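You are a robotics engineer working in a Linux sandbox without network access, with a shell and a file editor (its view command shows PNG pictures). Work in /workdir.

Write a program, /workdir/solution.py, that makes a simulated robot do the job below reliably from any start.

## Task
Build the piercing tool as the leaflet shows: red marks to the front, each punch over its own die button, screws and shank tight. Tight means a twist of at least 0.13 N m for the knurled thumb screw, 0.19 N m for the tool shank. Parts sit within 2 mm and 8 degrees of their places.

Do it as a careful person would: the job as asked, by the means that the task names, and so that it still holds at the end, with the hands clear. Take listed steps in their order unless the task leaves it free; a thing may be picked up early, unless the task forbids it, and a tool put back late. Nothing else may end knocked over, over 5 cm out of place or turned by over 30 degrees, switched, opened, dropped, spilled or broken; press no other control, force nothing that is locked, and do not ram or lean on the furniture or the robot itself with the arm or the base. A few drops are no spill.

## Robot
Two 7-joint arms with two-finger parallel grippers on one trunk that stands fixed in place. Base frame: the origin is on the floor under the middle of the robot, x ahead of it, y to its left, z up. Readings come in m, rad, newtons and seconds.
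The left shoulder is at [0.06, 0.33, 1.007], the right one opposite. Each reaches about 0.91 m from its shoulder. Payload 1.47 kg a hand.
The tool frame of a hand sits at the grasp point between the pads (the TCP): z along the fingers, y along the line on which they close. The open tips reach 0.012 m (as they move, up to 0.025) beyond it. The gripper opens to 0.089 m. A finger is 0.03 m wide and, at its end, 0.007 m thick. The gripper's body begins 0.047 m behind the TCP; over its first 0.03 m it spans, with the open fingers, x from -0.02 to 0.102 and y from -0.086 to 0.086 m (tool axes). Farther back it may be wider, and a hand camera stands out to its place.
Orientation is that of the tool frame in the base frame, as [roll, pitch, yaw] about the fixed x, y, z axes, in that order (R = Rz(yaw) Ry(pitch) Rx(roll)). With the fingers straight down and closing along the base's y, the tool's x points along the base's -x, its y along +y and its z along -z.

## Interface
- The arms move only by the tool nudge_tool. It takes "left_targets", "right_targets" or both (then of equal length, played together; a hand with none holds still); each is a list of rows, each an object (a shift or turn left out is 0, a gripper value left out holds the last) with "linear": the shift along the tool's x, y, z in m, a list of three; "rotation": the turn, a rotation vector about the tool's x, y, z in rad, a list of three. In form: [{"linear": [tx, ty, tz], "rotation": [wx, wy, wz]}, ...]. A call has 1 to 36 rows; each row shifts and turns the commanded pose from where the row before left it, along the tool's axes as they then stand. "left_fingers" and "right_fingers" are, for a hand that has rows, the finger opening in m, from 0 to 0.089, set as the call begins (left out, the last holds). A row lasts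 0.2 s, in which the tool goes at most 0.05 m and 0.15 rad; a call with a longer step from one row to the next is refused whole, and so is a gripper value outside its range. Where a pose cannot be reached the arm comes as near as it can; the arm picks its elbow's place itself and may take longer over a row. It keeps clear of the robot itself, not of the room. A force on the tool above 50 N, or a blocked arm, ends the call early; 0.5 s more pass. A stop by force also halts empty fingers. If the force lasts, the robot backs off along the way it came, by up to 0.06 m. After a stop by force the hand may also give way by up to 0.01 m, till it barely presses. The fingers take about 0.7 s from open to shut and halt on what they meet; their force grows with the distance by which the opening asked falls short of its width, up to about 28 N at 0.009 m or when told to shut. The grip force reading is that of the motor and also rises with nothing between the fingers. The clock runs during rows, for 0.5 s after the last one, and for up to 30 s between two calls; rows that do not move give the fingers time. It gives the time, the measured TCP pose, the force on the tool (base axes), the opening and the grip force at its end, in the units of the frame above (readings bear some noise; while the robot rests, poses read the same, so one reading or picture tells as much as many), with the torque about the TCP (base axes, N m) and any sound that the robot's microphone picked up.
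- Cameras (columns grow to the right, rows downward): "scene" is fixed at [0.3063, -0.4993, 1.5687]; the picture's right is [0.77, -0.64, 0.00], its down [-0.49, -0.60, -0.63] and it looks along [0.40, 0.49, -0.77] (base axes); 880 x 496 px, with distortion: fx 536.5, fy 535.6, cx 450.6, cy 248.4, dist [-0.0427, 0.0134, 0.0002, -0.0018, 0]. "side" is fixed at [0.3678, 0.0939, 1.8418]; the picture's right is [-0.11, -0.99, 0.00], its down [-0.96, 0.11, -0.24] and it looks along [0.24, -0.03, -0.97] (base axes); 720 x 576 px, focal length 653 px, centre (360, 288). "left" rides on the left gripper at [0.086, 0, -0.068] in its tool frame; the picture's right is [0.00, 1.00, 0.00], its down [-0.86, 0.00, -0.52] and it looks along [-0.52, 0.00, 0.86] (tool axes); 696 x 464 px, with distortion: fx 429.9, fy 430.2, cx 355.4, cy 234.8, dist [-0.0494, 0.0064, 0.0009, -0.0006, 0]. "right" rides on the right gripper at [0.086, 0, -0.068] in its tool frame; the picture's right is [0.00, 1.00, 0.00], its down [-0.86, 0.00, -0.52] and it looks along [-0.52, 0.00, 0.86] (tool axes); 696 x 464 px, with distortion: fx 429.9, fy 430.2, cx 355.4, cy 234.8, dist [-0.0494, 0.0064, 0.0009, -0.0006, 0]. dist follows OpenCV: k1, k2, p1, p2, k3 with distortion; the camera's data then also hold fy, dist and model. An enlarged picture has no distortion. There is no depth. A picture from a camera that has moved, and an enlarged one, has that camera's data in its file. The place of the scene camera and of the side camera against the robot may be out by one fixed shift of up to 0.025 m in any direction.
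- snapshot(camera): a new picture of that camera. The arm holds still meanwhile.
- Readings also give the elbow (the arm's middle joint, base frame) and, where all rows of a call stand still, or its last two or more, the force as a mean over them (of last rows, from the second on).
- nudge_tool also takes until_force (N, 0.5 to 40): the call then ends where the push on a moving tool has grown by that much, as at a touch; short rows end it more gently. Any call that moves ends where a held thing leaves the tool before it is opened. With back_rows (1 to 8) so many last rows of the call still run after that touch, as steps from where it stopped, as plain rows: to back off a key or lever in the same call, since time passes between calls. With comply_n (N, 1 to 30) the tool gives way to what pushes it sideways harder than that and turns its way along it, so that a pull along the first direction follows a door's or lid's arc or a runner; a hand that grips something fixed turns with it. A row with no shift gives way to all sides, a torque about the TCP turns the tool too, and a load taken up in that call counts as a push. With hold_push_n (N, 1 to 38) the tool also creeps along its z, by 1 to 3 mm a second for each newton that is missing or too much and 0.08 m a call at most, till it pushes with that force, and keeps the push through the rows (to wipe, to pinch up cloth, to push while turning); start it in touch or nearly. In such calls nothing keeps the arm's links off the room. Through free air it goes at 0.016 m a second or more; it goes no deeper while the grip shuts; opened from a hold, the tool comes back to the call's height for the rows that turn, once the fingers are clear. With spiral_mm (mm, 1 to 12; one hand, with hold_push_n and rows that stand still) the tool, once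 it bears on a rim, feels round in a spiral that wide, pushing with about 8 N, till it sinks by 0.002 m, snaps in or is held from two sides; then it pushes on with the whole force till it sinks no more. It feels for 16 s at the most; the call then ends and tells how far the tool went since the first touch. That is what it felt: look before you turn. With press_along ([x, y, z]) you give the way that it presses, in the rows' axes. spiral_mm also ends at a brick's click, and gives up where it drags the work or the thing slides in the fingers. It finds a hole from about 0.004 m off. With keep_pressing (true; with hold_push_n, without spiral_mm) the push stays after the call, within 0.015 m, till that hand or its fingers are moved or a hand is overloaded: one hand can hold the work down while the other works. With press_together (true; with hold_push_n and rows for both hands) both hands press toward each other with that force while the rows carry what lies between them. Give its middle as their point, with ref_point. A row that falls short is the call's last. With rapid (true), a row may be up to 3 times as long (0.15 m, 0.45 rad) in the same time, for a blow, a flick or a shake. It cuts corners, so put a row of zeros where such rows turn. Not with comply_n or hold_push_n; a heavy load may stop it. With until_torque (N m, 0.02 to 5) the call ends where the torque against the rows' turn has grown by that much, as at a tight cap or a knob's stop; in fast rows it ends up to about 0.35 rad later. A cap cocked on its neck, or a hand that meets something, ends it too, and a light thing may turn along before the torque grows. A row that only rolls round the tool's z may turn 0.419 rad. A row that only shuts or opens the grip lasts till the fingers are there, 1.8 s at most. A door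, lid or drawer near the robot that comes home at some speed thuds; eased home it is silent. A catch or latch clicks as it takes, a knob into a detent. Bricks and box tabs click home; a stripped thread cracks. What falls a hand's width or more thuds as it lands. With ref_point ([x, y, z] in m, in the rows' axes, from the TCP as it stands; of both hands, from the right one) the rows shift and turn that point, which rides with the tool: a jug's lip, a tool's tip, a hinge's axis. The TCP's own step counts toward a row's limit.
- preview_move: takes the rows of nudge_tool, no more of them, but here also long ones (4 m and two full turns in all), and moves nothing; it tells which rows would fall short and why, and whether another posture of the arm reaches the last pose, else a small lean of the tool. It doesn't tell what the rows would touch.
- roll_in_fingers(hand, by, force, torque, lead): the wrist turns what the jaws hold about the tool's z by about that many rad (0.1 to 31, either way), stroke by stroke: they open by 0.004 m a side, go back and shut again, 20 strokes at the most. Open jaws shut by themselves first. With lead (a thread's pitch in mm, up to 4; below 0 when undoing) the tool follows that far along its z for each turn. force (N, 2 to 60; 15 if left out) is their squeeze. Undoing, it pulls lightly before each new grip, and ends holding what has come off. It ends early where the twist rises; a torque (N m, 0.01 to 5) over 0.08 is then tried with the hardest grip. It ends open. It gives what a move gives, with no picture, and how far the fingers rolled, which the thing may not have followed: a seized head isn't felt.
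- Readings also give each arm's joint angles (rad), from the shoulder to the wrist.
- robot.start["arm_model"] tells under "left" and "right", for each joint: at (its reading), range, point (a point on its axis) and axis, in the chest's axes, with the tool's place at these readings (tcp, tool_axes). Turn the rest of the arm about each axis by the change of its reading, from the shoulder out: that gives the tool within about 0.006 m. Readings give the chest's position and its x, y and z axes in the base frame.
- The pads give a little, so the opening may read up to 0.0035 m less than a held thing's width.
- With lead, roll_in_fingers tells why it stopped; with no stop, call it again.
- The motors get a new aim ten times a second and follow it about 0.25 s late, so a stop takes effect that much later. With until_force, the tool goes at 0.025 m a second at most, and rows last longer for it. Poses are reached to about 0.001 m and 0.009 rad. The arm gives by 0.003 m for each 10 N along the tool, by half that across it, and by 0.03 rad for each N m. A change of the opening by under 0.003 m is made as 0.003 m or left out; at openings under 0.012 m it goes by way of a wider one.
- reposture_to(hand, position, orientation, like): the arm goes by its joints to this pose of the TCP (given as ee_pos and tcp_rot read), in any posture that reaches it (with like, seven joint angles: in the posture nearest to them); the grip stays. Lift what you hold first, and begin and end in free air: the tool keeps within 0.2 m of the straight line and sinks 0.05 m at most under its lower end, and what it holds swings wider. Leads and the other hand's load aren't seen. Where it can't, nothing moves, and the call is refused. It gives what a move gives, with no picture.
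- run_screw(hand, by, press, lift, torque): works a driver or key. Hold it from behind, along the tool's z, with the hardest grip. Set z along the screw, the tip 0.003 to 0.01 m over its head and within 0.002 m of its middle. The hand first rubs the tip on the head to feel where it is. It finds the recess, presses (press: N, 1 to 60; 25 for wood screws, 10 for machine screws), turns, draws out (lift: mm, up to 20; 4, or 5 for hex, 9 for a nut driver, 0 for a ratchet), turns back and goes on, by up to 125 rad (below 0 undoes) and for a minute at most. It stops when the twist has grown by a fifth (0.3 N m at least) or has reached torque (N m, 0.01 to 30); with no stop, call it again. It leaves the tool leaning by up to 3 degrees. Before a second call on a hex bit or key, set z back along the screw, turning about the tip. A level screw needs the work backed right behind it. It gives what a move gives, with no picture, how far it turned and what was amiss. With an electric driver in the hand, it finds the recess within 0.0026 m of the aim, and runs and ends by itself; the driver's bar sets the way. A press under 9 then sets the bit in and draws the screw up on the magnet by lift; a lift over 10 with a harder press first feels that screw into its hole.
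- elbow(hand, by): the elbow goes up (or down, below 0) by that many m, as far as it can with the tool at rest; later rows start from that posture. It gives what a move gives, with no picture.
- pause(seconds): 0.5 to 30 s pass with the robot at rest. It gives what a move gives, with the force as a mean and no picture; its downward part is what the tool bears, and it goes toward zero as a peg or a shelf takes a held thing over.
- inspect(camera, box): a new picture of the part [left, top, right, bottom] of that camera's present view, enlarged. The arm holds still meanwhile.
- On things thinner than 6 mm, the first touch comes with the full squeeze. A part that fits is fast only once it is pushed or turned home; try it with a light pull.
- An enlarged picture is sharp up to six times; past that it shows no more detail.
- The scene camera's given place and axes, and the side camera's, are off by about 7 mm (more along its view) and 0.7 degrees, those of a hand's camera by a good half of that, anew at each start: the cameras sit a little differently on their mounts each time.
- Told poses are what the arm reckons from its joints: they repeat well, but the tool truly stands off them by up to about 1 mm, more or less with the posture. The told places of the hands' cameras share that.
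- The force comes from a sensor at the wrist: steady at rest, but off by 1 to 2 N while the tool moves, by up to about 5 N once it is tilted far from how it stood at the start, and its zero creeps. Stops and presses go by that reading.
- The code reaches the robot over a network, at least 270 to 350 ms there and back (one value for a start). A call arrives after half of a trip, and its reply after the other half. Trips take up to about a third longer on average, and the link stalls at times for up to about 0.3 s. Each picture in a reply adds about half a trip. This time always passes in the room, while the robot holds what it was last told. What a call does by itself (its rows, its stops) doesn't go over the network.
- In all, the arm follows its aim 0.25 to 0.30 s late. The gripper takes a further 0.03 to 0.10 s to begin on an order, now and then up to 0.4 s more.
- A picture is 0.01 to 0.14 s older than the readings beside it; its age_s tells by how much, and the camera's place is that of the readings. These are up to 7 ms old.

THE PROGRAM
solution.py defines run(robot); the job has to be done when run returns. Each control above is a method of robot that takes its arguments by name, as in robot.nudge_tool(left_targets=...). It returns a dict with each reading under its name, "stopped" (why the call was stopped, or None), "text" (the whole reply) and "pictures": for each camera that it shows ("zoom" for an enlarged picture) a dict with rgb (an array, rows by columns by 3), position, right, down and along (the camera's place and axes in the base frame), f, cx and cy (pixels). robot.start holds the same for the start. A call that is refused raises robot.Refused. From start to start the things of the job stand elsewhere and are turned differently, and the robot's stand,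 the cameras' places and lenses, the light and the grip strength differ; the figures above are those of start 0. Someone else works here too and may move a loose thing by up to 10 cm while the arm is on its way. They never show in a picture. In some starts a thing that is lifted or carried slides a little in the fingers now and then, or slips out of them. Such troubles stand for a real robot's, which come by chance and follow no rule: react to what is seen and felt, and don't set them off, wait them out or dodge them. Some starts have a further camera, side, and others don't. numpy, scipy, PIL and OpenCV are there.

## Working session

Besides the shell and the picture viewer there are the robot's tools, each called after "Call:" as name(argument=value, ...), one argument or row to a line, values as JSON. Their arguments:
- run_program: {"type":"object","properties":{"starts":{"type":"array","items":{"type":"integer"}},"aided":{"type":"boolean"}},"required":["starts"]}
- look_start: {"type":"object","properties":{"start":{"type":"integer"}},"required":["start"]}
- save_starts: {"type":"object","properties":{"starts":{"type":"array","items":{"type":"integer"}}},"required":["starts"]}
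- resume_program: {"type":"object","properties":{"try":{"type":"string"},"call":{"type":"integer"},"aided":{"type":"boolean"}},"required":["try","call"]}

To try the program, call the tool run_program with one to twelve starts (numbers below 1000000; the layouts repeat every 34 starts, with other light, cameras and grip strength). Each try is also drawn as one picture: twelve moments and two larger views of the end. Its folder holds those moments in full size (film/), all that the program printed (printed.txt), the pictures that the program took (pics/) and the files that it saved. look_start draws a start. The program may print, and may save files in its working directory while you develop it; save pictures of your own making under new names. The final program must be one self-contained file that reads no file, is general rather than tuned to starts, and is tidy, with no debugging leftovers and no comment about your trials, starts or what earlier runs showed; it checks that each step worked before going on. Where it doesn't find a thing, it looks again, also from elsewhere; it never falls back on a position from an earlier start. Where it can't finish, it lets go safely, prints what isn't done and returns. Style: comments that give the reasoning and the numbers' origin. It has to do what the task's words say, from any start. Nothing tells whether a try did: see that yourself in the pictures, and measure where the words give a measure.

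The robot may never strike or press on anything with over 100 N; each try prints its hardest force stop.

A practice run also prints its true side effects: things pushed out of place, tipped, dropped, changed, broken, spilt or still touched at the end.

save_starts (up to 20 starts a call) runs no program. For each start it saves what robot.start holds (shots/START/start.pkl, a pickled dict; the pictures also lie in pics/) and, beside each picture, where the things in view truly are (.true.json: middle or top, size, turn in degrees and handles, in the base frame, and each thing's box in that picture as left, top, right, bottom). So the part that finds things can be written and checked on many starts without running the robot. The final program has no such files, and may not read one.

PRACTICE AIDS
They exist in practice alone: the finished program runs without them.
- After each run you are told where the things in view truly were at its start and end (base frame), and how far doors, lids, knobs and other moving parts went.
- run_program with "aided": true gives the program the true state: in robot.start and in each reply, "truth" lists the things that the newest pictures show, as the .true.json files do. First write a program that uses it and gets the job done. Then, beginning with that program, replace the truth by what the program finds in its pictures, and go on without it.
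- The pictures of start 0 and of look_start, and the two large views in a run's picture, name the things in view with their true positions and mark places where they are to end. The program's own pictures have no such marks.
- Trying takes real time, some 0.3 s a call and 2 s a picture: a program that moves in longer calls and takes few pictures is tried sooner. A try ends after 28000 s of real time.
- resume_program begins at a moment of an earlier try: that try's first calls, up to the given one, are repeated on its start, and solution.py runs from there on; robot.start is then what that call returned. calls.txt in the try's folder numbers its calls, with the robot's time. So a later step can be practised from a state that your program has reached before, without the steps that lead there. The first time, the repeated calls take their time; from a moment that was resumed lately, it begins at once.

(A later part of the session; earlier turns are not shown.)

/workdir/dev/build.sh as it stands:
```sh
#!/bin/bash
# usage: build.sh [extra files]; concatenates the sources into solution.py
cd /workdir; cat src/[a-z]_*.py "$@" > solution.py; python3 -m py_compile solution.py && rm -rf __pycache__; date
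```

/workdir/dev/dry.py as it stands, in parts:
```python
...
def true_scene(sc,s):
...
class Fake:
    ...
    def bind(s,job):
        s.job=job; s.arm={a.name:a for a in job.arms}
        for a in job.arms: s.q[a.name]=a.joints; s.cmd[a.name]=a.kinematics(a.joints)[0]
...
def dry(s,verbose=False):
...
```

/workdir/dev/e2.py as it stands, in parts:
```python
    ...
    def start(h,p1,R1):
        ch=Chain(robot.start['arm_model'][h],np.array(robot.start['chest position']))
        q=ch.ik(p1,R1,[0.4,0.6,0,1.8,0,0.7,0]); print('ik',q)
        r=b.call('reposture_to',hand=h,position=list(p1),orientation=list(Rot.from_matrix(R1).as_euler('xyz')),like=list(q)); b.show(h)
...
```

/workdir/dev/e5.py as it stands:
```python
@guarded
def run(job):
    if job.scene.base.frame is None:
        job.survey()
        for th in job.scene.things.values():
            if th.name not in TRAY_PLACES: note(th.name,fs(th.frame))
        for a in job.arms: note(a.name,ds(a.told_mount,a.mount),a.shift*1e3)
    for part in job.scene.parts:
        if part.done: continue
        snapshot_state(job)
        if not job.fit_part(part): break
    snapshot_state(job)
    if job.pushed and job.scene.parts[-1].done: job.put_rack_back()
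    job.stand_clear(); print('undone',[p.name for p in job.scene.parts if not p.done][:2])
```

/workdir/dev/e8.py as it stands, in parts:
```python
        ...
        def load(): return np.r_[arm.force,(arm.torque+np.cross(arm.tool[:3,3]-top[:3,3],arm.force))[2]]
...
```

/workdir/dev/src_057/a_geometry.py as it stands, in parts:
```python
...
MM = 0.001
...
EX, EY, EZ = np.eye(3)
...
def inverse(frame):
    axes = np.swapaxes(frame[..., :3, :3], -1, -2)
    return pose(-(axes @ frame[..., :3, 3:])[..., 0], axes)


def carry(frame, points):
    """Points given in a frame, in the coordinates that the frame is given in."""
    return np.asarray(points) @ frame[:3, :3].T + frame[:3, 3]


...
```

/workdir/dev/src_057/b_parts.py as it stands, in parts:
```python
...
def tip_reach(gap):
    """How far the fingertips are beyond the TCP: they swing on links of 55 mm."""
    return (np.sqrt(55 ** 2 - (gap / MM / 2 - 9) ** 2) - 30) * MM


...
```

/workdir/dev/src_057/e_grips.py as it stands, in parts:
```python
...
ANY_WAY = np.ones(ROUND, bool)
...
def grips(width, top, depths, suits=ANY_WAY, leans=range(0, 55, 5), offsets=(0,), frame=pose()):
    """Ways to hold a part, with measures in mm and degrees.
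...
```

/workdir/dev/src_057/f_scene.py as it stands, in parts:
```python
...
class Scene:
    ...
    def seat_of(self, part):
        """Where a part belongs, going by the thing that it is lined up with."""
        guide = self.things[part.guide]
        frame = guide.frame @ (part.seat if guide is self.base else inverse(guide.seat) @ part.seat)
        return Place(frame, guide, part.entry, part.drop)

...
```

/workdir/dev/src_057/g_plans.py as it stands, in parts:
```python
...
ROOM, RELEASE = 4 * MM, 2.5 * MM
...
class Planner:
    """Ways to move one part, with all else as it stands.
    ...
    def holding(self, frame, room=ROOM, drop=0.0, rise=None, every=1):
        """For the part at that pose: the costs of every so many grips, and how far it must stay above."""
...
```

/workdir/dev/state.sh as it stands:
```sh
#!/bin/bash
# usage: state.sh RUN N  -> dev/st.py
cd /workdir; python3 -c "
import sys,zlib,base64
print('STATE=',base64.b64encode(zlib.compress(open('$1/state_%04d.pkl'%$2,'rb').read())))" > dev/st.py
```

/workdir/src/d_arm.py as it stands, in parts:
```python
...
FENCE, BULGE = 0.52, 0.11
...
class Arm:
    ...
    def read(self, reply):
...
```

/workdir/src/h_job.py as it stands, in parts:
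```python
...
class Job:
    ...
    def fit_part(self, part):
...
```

```bash
cd /workdir; for r in runs/056_start38 runs/057*; do echo $r; grep -E "^[0-9]+ (oblong punch|backing plate) " $r/log.txt | tail -n +2| cut -c1-120; awk '/^[0-9]+ oblong punch/{f=1} /^[0-9]+ triangular punch/{f=0} f' $r/log.txt | grep -E "held|went" | cut -c1-100; done; ls runs/057_start40 | grep state | tail -7
```

```text
runs/056_start38
594 oblong punch  3.6 r az160 l50 at [-7  2 54] w16 d5.6 spare 255 79 tw -67 -58 to [711 110 785] y0
637 backing plate  0.7 l az0 l5 at [ 0  0 -3] w36 d0.0 spare 195 43 tw 74 74 to [711 130 837] y0
606 held [ 0.26 -0.25 -0.34] [-0.12 -0.27  0.  ] 0.81
611 held [ 0.14 -0.04 -0.24] [-0.06 -0.16  0.  ] 0.8
612 went to [0.59 0.24 5.83] [-0.15 -0.04 -0.02] [-0.7 -0.1 -0.8] None
runs/057_start37
749 oblong punch  3.5 r az180 l45 at [-7  0 51] w16 d5.8 spare 182 55 tw -94 -79 to [711  10 785] y0
787 backing plate  0.9 r az180 l35 at [-7  0  5] w36 d0.0 spare 147 38 tw -20 -73 to [711  30 837] y0
808 backing plate  1.3 l az180 l25 at [-5  0  2] w36 d0.0 spare 200 42 tw -87 72 to [711  30 837] y-180
760 held [ 0.61 -0.12 -0.52] [-0.02 -0.45  0.  ] 0.74
765 held [ 0.22 -0.01 -0.38] [-0.   -0.23  0.  ] 0.8
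766 went to [0.19 0.54 5.97] [ 0.03 -0.3  -0.38] [-0.2 -0.1 -1.8] None
runs/057_start40
723 oblong punch  4.7 r az160 l50 at [-7  2 54] w16 d5.6 spare 79 116 tw -105 -66 to [710  10 784] y-0
766 backing plate  0.7 l az0 l25 at [5 0 2] w36 d0.0 spare 219 43 tw 57 72 to [710  30 836] y-0
735 held [-0.22  0.06 -0.2 ] [0.01 0.02 0.  ] 0.82
739 held [ 0.07 -0.04 -0.11] [-0.03 -0.08  0.  ] 0.84
742 went to [0.63 0.09 5.08] [-0.07 -0.19  0.12] [ 0.5  0.4 -0.6] None
runs/057_start48
693 oblong punch  5.1 r az170 l50 at [-7  1 54] w16 d5.6 spare 49 88 tw -111 -74 to [711  10 785] y0
730 backing plate  1.0 r az180 l35 at [-7  0  5] w36 d0.0 spare 163 37 tw -56 -73 to [711  30 837] y0
704 held [-0.14 -0.03 -0.24] [ 0.01  0.13 -0.  ] 0.81
707 held [-0.11  0.01 -0.16] [ 0.01  0.11 -0.  ] 0.83
708 went to [ 0.28 -0.05  5.89] [-0.17  0.23  0.16] [-0.2  0.  -1. ] None
runs/057_start50
723 oblong punch  3.3 r az180 l45 at [-7  0 51] w16 d5.8 spare 217 55 tw -84 -79 to [711  10 785] y-0
759 backing plate  0.8 l az0 l25 at [5 0 2] w36 d0.0 spare 230 42 tw 71 73 to [711  30 837] y-0
734 held [-0.41  0.09 -0.19] [ 0.01  0.16 -0.  ] 0.8
737 held [ 0.05  0.01 -0.14] [ 0.   -0.06 -0.  ] 0.83
738 went to [0.45 0.43 6.39] [ 0.18 -0.2   0.08] [-0.2  1.1 -0.7] None
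state_0678.pkl
state_0703.pkl
state_0723.pkl
state_0745.pkl
state_0766.pkl
state_0789.pkl
state_0890.pkl
```

```bash
cd /workdir; dev/state.sh runs/057_start37 749; cat > dev/e22.py <<'EOF'
def show(job,tag):
    r=job.robot.snapshot(camera='scene')
    print(tag,[(t['name'][:3],t['yaw']) for t in r['truth'] if t['name'].endswith('punch')],[t['centre'] for t in r['truth'] if t['name']=='oblong punch'])
@guarded
def run(job):
    let_go=job.let_go
    def lg(arm,frame,gap):
        name=job.held.name; show(job,name+' held'); let_go(arm,frame,gap); show(job,name+' let go')
    job.let_go=lg
    for part in job.scene.parts:
        if part.done: continue
        job.fit_part(part); show(job,part.name+' done')
EOF
dev/build.sh dev/st.py dev/h.py dev/e22.py
```

```text
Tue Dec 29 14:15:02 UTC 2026
```

Call:
resume_program(
  try="057_start37",
  call=749,
  aided=true,
)

```text
start 37: the program ran to its end; ended at 2084 s after 190 calls; force stops 0; side effects: none; picture: runs/058_start37/film.png
truly, at the start (base frame, m): packing plate middle [0.551, 0.335, 0.761], turned -86.0 degrees; die plate middle [0.637, 0.34, 0.764], turned -86.0 degrees; stripper plate middle [0.784, 0.365, 0.764], turned 118.0 degrees; punch holder middle [0.771, 0.212, 0.757], turned 15.0 degrees; backing plate middle [0.572, 0.155, 0.762], turned -124.0 degrees; round die button middle [0.566, -0.137, 0.77], turned -96.0 degrees; round punch middle [0.625, -0.144, 0.772], turned -96.0 degrees; square die button middle [0.561, -0.187, 0.77], turned -96.0 degrees; square punch middle [0.619, -0.193, 0.772], turned -96.0 degrees; oblong die button middle [0.555, -0.237, 0.77], turned -96.0 degrees; oblong punch middle [0.614, -0.243, 0.772], turned -96.0 degrees; triangular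 die button middle [0.55, -0.286, 0.77], turned -96.0 degrees; triangular punch middle [0.609, -0.293, 0.772], turned -96.0 degrees; dowel pin middle [0.679, -0.15, 0.769], turned -96.0 degrees; die spring middle [0.739, -0.156, 0.792], turned -96.0 degrees; dowel pin middle [0.674, -0.199, 0.769], turned -96.0 degrees
truly, at the end (base frame, m): packing plate middle [0.711, 0.03, 0.765], turned -90.0 degrees; die plate middle [0.712, 0.03, 0.774], turned -90.0 degrees; stripper plate middle [0.711, 0.03, 0.787], turned -90.0 degrees; punch holder middle [0.711, 0.03, 0.835], turned -90.0 degrees; backing plate middle [0.711, 0.03, 0.842], turned 90.0 degrees; round die button middle [0.713, 0.073, 0.774], turned -90.0 degrees; round punch middle [0.712, 0.073, 0.812], turned -88.0 degrees; square die button middle [0.713, 0.05, 0.774], turned -89.0 degrees; square punch middle [0.711, 0.05, 0.812], turned -89.0 degrees; oblong die button middle [0.713, 0.01, 0.774], turned -89.0 degrees; oblong punch middle [0.711, 0.01, 0.812], turned -87.0 degrees; triangular die button middle [0.713, -0.013, 0.774], turned -91.0 degrees; triangular punch middle [0.711, -0.013, 0.812], turned -89.0 degrees; dowel pin middle [0.692, 0.061, 0.774], turned -89.0 degrees; die spring middle [0.711, 0.107, 0.79], turned -108.0 degrees; dowel pin middle [0.73, -0.019, 0.774], turned -124.0 degrees
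oblong punch held [('rou', -88.0), ('squ', -88.0), ('obl', -83.0), ('tri', -96.0)] [[0.711, 0.01, 0.818]]
oblong punch let go [('rou', -88.0), ('squ', -88.0), ('obl', -87.0), ('tri', -96.0)] [[0.711, 0.01, 0.812]]
oblong punch done [('rou', -88.0), ('squ', -88.0), ('obl', -87.0), ('tri', -96.0)] [[0.711, 0.01, 0.812]]
triangular punch held [('rou', -88.0), ('squ', -88.0), ('obl', -87.0), ('tri', -90.0)] [[0.712, 0.01, 0.812]]
triangular punch let go [('rou', -88.0), ('squ', -88.0), ('obl', -87.0), ('tri', -89.0)] [[0.712, 0.01, 0.812]]
triangular punch done [('rou', -88.0), ('squ', -88.0), ('obl', -87.0), ('tri', -89.0)] [[0.712, 0.01, 0.812]]
backing plate: it slipped out of the fingers
backing plate held [('rou', -88.0), ('squ', -88.0), ('obl', -87.0), ('tri', -89.0)] [[0.711, 0.01, 0.812]]
backing plate let go [('rou', -88.0), ('squ', -88.0), ('obl', -87.0), ('tri', -89.0)] [[0.712, 0.01, 0.812]]
backing plate done [('rou', -88.0), ('squ', -88.0), ('obl', -87.0), ('tri', -89.0)] [[0.712, 0.01, 0.812]]
tool shank held [('rou', -88.0), ('squ', -88.0), ('obl', -87.0), ('tri', -89.0)] [[0.711, 0.01, 0.812]]
tool shank let go [('rou', -88.0), ('squ', -88.0), ('obl', -87.0), ('tri', -89.0)] [[0.711, 0.01, 0.812]]
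tool shank done [('rou', -88.0), ('squ', -89.0), ('obl', -87.0), ('tri', -89.0)] [[0.711, 0.01, 0.812]]
```

```bash
cd /workdir; dev/build.sh dev/h.py dev/e5.py
```

```text
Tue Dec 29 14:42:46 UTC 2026
```

```bash
cd /workdir; cat > dev/m86.py <<'EOF'
"""Grips on the seated oblong punch's head."""
import sys; sys.argv=['x']
exec(open('/workdir/dev/dry.py').read().split("FIND='find'")[0])
for s in (0,4,9):
    r=Fake(pickle.load(open(f'/workdir/shots/{s}/start.pkl','rb'))); job=Job(r); r.bind(job); sc=job.scene; true_scene(sc,s)
    for a in job.arms: a.fence=sc.base.frame[1,3]+FENCE
    for p in sc.parts:
        p.frame=sc.seat_of(p).frame
        if p.name=='oblong punch': break
    p.grips=grips(16,52,(7,6,5),ANY_WAY,range(0,65,5),(0,3,6,-3,-6))
    keys=list(product(range(0,65,5),(7,6,5),(0,3,6,-3,-6)))
    pl=Planner(job.arms,sc,p); c,_=pl.holding(p.frame,RELEASE,rise=0.035)
    print('layout',s,sc.base.frame[1,3])
    for j,(l,d,o) in enumerate(keys):
        t=pl.tools[0,j]; x,_,z=carry(inverse(t),np.outer(np.arange(44,51.3,0.2),EZ)*MM).T; con=np.sum((abs(x)<15*MM)&(z<tip_reach(0.016)))*0.2
        for a in (0,1):
            ok=np.isfinite(c[a,:,j])
            if ok.sum()>=3 and con>=2.4: print(' ',job.arms[a].name[0],'l',l,'d',d,'o',o,'contact %.1f'%con,' '.join('%d:%.1f'%(i*10,c[a,i,j]) for i in np.flatnonzero(ok)))
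EOF
OMP_NUM_THREADS=1 python3 dev/m86.py | cut -c1-170 | awk '/layout/{n=0} n++<26'; grep -n "class Relief" -A45 src/a_geometry.py
```

```text
layout 0 0.03
  l l 10 d 6 o 3 contact 3.8 0:5.4 10:5.0 20:7.8
  l l 10 d 6 o 6 contact 4.4 10:3.9 20:2.7 30:3.3 40:6.8
  l l 10 d 5 o 0 contact 2.6 0:5.3 10:4.9 20:7.7
  l l 10 d 5 o 3 contact 3.2 10:3.8 20:4.1 30:7.2
  l l 10 d 5 o 6 contact 3.6 10:3.8 20:3.0 30:2.1 40:3.1
  l l 15 d 6 o 3 contact 4.2 0:2.7 10:1.4 20:2.1 30:6.0
  l l 15 d 6 o 6 contact 5.0 0:2.9 10:1.1 20:0.8 30:2.0 40:2.0
  l l 15 d 5 o 0 contact 2.6 0:3.1 10:1.3 20:2.1 30:6.0
  l l 15 d 5 o 3 contact 3.4 0:2.8 10:1.0 20:0.7 30:2.0 40:2.0
  l l 15 d 5 o 6 contact 4.2 0:3.1 10:1.3 20:0.3 30:0.5 40:0.5 50:2.0
  l l 20 d 6 o 0 contact 3.4 0:1.5 10:2.1 350:6.0
  l l 20 d 6 o 3 contact 4.4 0:1.1 10:0.6 20:2.1 30:6.0 350:4.7
  l l 20 d 6 o 6 contact 4.0 0:1.3 10:0.1 20:0.6 30:2.0 40:2.0 350:4.3
  l l 20 d 5 o 0 contact 2.6 0:1.6 10:2.1 20:6.1 350:6.1
  l l 20 d 5 o 3 contact 3.8 0:1.2 10:0.6 20:0.6 30:6.0 350:4.8
  l l 25 d 6 o 0 contact 3.4 0:0.8 10:2.1 350:4.9
  l l 25 d 6 o 3 contact 4.6 0:0.4 10:0.6 20:2.1 30:6.0 350:3.5
  l l 25 d 5 o 0 contact 2.6 0:0.9 10:2.1 20:6.1 350:5.0
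  l l 25 d 5 o 3 contact 4.0 0:0.4 10:0.6 20:2.1 30:6.0 350:3.6
  l l 30 d 6 o 3 contact 5.0 0:0.8 10:2.2 20:6.1 350:4.2
  l l 30 d 5 o 0 contact 2.4 0:0.8 10:2.2 350:4.2
  l l 30 d 5 o 3 contact 4.0 0:0.3 10:0.7 20:2.1 350:2.7
  l l 35 d 6 o 3 contact 5.2 0:0.8 10:2.2 350:3.6
  l l 35 d 5 o 3 contact 4.2 0:0.8 10:2.2 350:3.6
  r l 45 d 6 o 0 contact 2.4 170:6.2 180:0.9 190:7.5
layout 4 0.13
  l l 0 d 6 o 0 contact 5.4 0:2.8 10:6.7 170:7.5 180:4.0 190:8.6 350:7.0
  l l 0 d 6 o 3 contact 5.4 0:1.4 10:2.9 20:6.9 180:3.9 340:7.3 350:3.1
  l l 0 d 6 o 6 contact 5.4 0:1.1 10:1.6 20:1.6 30:7.2 180:3.8 330:7.5 340:3.2 350:1.6
  l l 0 d 6 o -3 contact 5.4 0:2.7 160:7.2 170:3.6 180:2.6 190:4.7 200:9.6
  l l 0 d 6 o -6 contact 5.4 0:2.7 150:6.9 160:3.2 170:2.1 180:2.2 190:3.4 200:4.3 210:10.9
  l l 0 d 5 o 0 contact 4.4 0:2.9 10:6.7 170:7.5 180:4.0 190:8.6 350:7.0
  l l 0 d 5 o 3 contact 4.4 0:1.5 10:2.9 20:6.9 180:3.9 340:7.3 350:3.1
  l l 0 d 5 o 6 contact 4.4 0:1.1 10:1.6 20:1.6 30:7.2 180:3.8 330:7.5 340:3.3 350:1.6
  l l 0 d 5 o -3 contact 4.4 0:2.8 160:7.2 170:3.6 180:2.6 190:4.8 200:9.6
  l l 0 d 5 o -6 contact 4.4 0:2.7 150:6.9 160:3.2 170:2.2 180:2.2 190:3.5 200:4.4 210:10.9
  l l 5 d 6 o 0 contact 4.0 0:2.3 170:8.1 180:5.3 190:10.7
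  l l 5 d 6 o 3 contact 4.2 0:0.9 10:2.2 180:5.1 350:2.8
  l l 5 d 6 o 6 contact 4.6 0:0.9 10:0.7 20:2.1 30:6.0 180:4.9 340:3.4 350:1.3
  l l 5 d 6 o -3 contact 3.8 0:2.3 160:7.2 170:4.2 180:4.0 190:7.1 200:12.9
  l l 5 d 6 o -6 contact 3.4 0:2.3 150:6.6 160:3.3 170:2.8 180:3.7 190:6.0 200:8.0
  l l 5 d 5 o 0 contact 3.0 0:2.3 170:8.2 180:5.3 190:10.8
  l l 5 d 5 o 3 contact 3.2 0:0.9 10:2.2 180:5.1 350:2.8
  l l 5 d 5 o 6 contact 3.6 0:0.9 10:0.7 20:2.1 30:6.0 180:4.9 340:3.4 350:1.3
  l l 5 d 5 o -3 contact 2.8 0:2.3 160:7.3 170:4.2 180:4.1 190:7.2 200:13.0
  l l 5 d 5 o -6 contact 2.4 0:2.3 150:6.6 160:3.3 170:2.8 180:3.8 190:6.1 200:8.1
  l l 10 d 6 o 0 contact 3.4 0:2.3 10:6.2 180:7.0 350:6.6
  l l 10 d 6 o 3 contact 3.8 0:0.8 10:2.2 20:6.1 180:6.7 340:7.6 350:2.6
  l l 10 d 6 o 6 contact 4.4 0:0.3 10:0.7 20:0.6 30:2.0 40:6.0 180:6.4 320:11.0 330:5.0 340:2.0 350:1.1
  l l 10 d 5 o 0 contact 2.6 0:0.8 10:2.2 20:6.1 180:6.9 350:2.6
  l l 10 d 5 o 3 contact 3.2 0:0.3 10:0.7 20:2.1 30:6.0 180:6.6 330:9.1 340:3.6 350:1.1
layout 9 -0.020000000000000004
  r l 5 d 6 o 0 contact 4.0 170:8.7 180:5.7 190:11.1
  r l 5 d 6 o -3 contact 3.8 160:7.6 170:4.4 180:3.9 190:6.9
  r l 5 d 6 o -6 contact 3.4 150:6.7 160:3.2 170:2.5 180:3.2 190:5.2
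  r l 5 d 5 o 0 contact 3.0 170:8.7 180:5.8 190:11.1
  r l 5 d 5 o -3 contact 2.8 160:7.6 170:4.4 180:4.0 190:6.9
  r l 5 d 5 o -6 contact 2.4 150:6.7 160:3.3 170:2.6 180:3.2 190:5.3
  l l 15 d 6 o 6 contact 5.0 20:4.3 30:4.3 40:3.4
  l l 15 d 5 o 3 contact 3.4 20:4.0 30:4.0 40:3.2
  r l 15 d 5 o 6 contact 4.2 40:3.1 50:2.9 180:3.1
  l l 15 d 5 o 6 contact 4.2 20:4.1 30:3.0 40:2.1 50:3.2
  l l 20 d 6 o 3 contact 4.4 10:2.6 20:2.5 30:6.0
  r l 20 d 6 o 6 contact 4.0 30:7.1 40:3.6 180:2.4
  l l 20 d 6 o 6 contact 4.0 10:2.4 20:1.2 30:2.1 40:2.0
  l l 20 d 5 o 3 contact 3.8 10:2.7 20:1.1 30:6.0
  l l 25 d 6 o 3 contact 4.6 0:2.8 10:0.9 20:2.0 30:6.0
  l l 25 d 5 o 0 contact 2.6 0:3.1 10:2.3 20:6.0
  l l 25 d 5 o 3 contact 4.0 0:2.9 10:0.9 20:2.0 30:6.0
  l l 30 d 6 o 3 contact 5.0 0:1.7 10:2.1 20:6.1
  l l 30 d 5 o 3 contact 4.0 0:1.2 10:0.6 20:2.1
  l l 35 d 6 o 3 contact 5.2 0:0.9 10:2.1 350:6.7
  l l 35 d 5 o 3 contact 4.2 0:0.9 10:2.1 350:6.8
  r l 45 d 6 o 0 contact 2.4 170:6.3 180:0.9 190:6.7
  r l 55 d 6 o 3 contact 4.8 170:6.4 180:2.6 190:6.8
  r l 55 d 5 o 3 contact 3.8 170:6.4 180:2.6 190:6.8
183:class Relief:
184-    """The height of all that stands on the table, on a grid of 1 mm.
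185-
186-    What lies above the relief can be reached, and left again, straight from above.
187-    """
188-    CORNER, SIZE = np.array([0.25, -0.75]), np.array([900, 1500])
189-
190-    def __init__(self, solids, floor):
191-        heights = np.full(self.SIZE, floor, np.float32)
192-        for solid in solids:
193-            middle = solid.frame[:2, 3] - self.CORNER
194-            extent = np.abs(solid.frame[:2, :3]) @ solid.half
195-            low, high = np.clip(np.array([middle - extent, middle + extent]) / MM + [[0], [2]],
196-                                0, self.SIZE).astype(int)
197-            cells = np.moveaxis(np.mgrid[low[0]:high[0], low[1]:high[1]], 0, -1)
198-            enter, leave = solid.cut(np.insert(cells * MM + self.CORNER, 2, 0, -1), EZ)
199-            patch = heights[low[0]:high[0], low[1]:high[1]]
200-            np.maximum(patch, np.where(enter < leave, leave, floor), out=patch)
201-        self.widened = {0: heights}
202-
203-    def ground(self, x, y):
204-        """The height at these places of what is broad enough to bear a small part."""
205-        broad = cv2.morphologyEx(self.widened[0], cv2.MORPH_OPEN, np.ones((21, 21)))
206-        cells = [((value - start) / MM).astype(np.float32) for value, start in zip((x, y), self.CORNER)]
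207-        return cv2.remap(broad, cells[1], cells[0], cv2.INTER_NEAREST, borderMode=cv2.BORDER_REPLICATE)
208-
209-    def rise(self, frames, points, clearance):
210-        """How far each frame must rise for its points to clear all within so many mm sideways."""
211-        if clearance not in self.widened:
212-            # A square and a diamond together widen by a regular octagon.
213-            square = round(0.41 * clearance)
214-            heights = cv2.dilate(self.widened[0], np.ones((2 * square + 1,) * 2))
215-            self.widened[clearance] = cv2.dilate(
216-                heights, cv2.getStructuringElement(cv2.MORPH_CROSS, (3, 3)), iterations=clearance - square)
217-        grid = (shifted(frames, -np.r_[self.CORNER, 0]).reshape(-1, 4, 4)[:, :3] / MM).astype(np.float32)
218-        points = np.insert(points, 3, 1, 1).T.astype(np.float32)
219-        result = np.zeros(len(grid))
220-        for first in range(0, len(grid), 100):
221-            x, y, z = np.swapaxes(grid[first:first + 100] @ points, 0, 1)
222-            under = cv2.remap(self.widened[clearance], y, x, cv2.INTER_NEAREST, borderMode=cv2.BORDER_REPLICATE)
223-            result[first:first + 100] = (under - z * MM).max(1)
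224-        return result.reshape(frames.shape[:-2])
```

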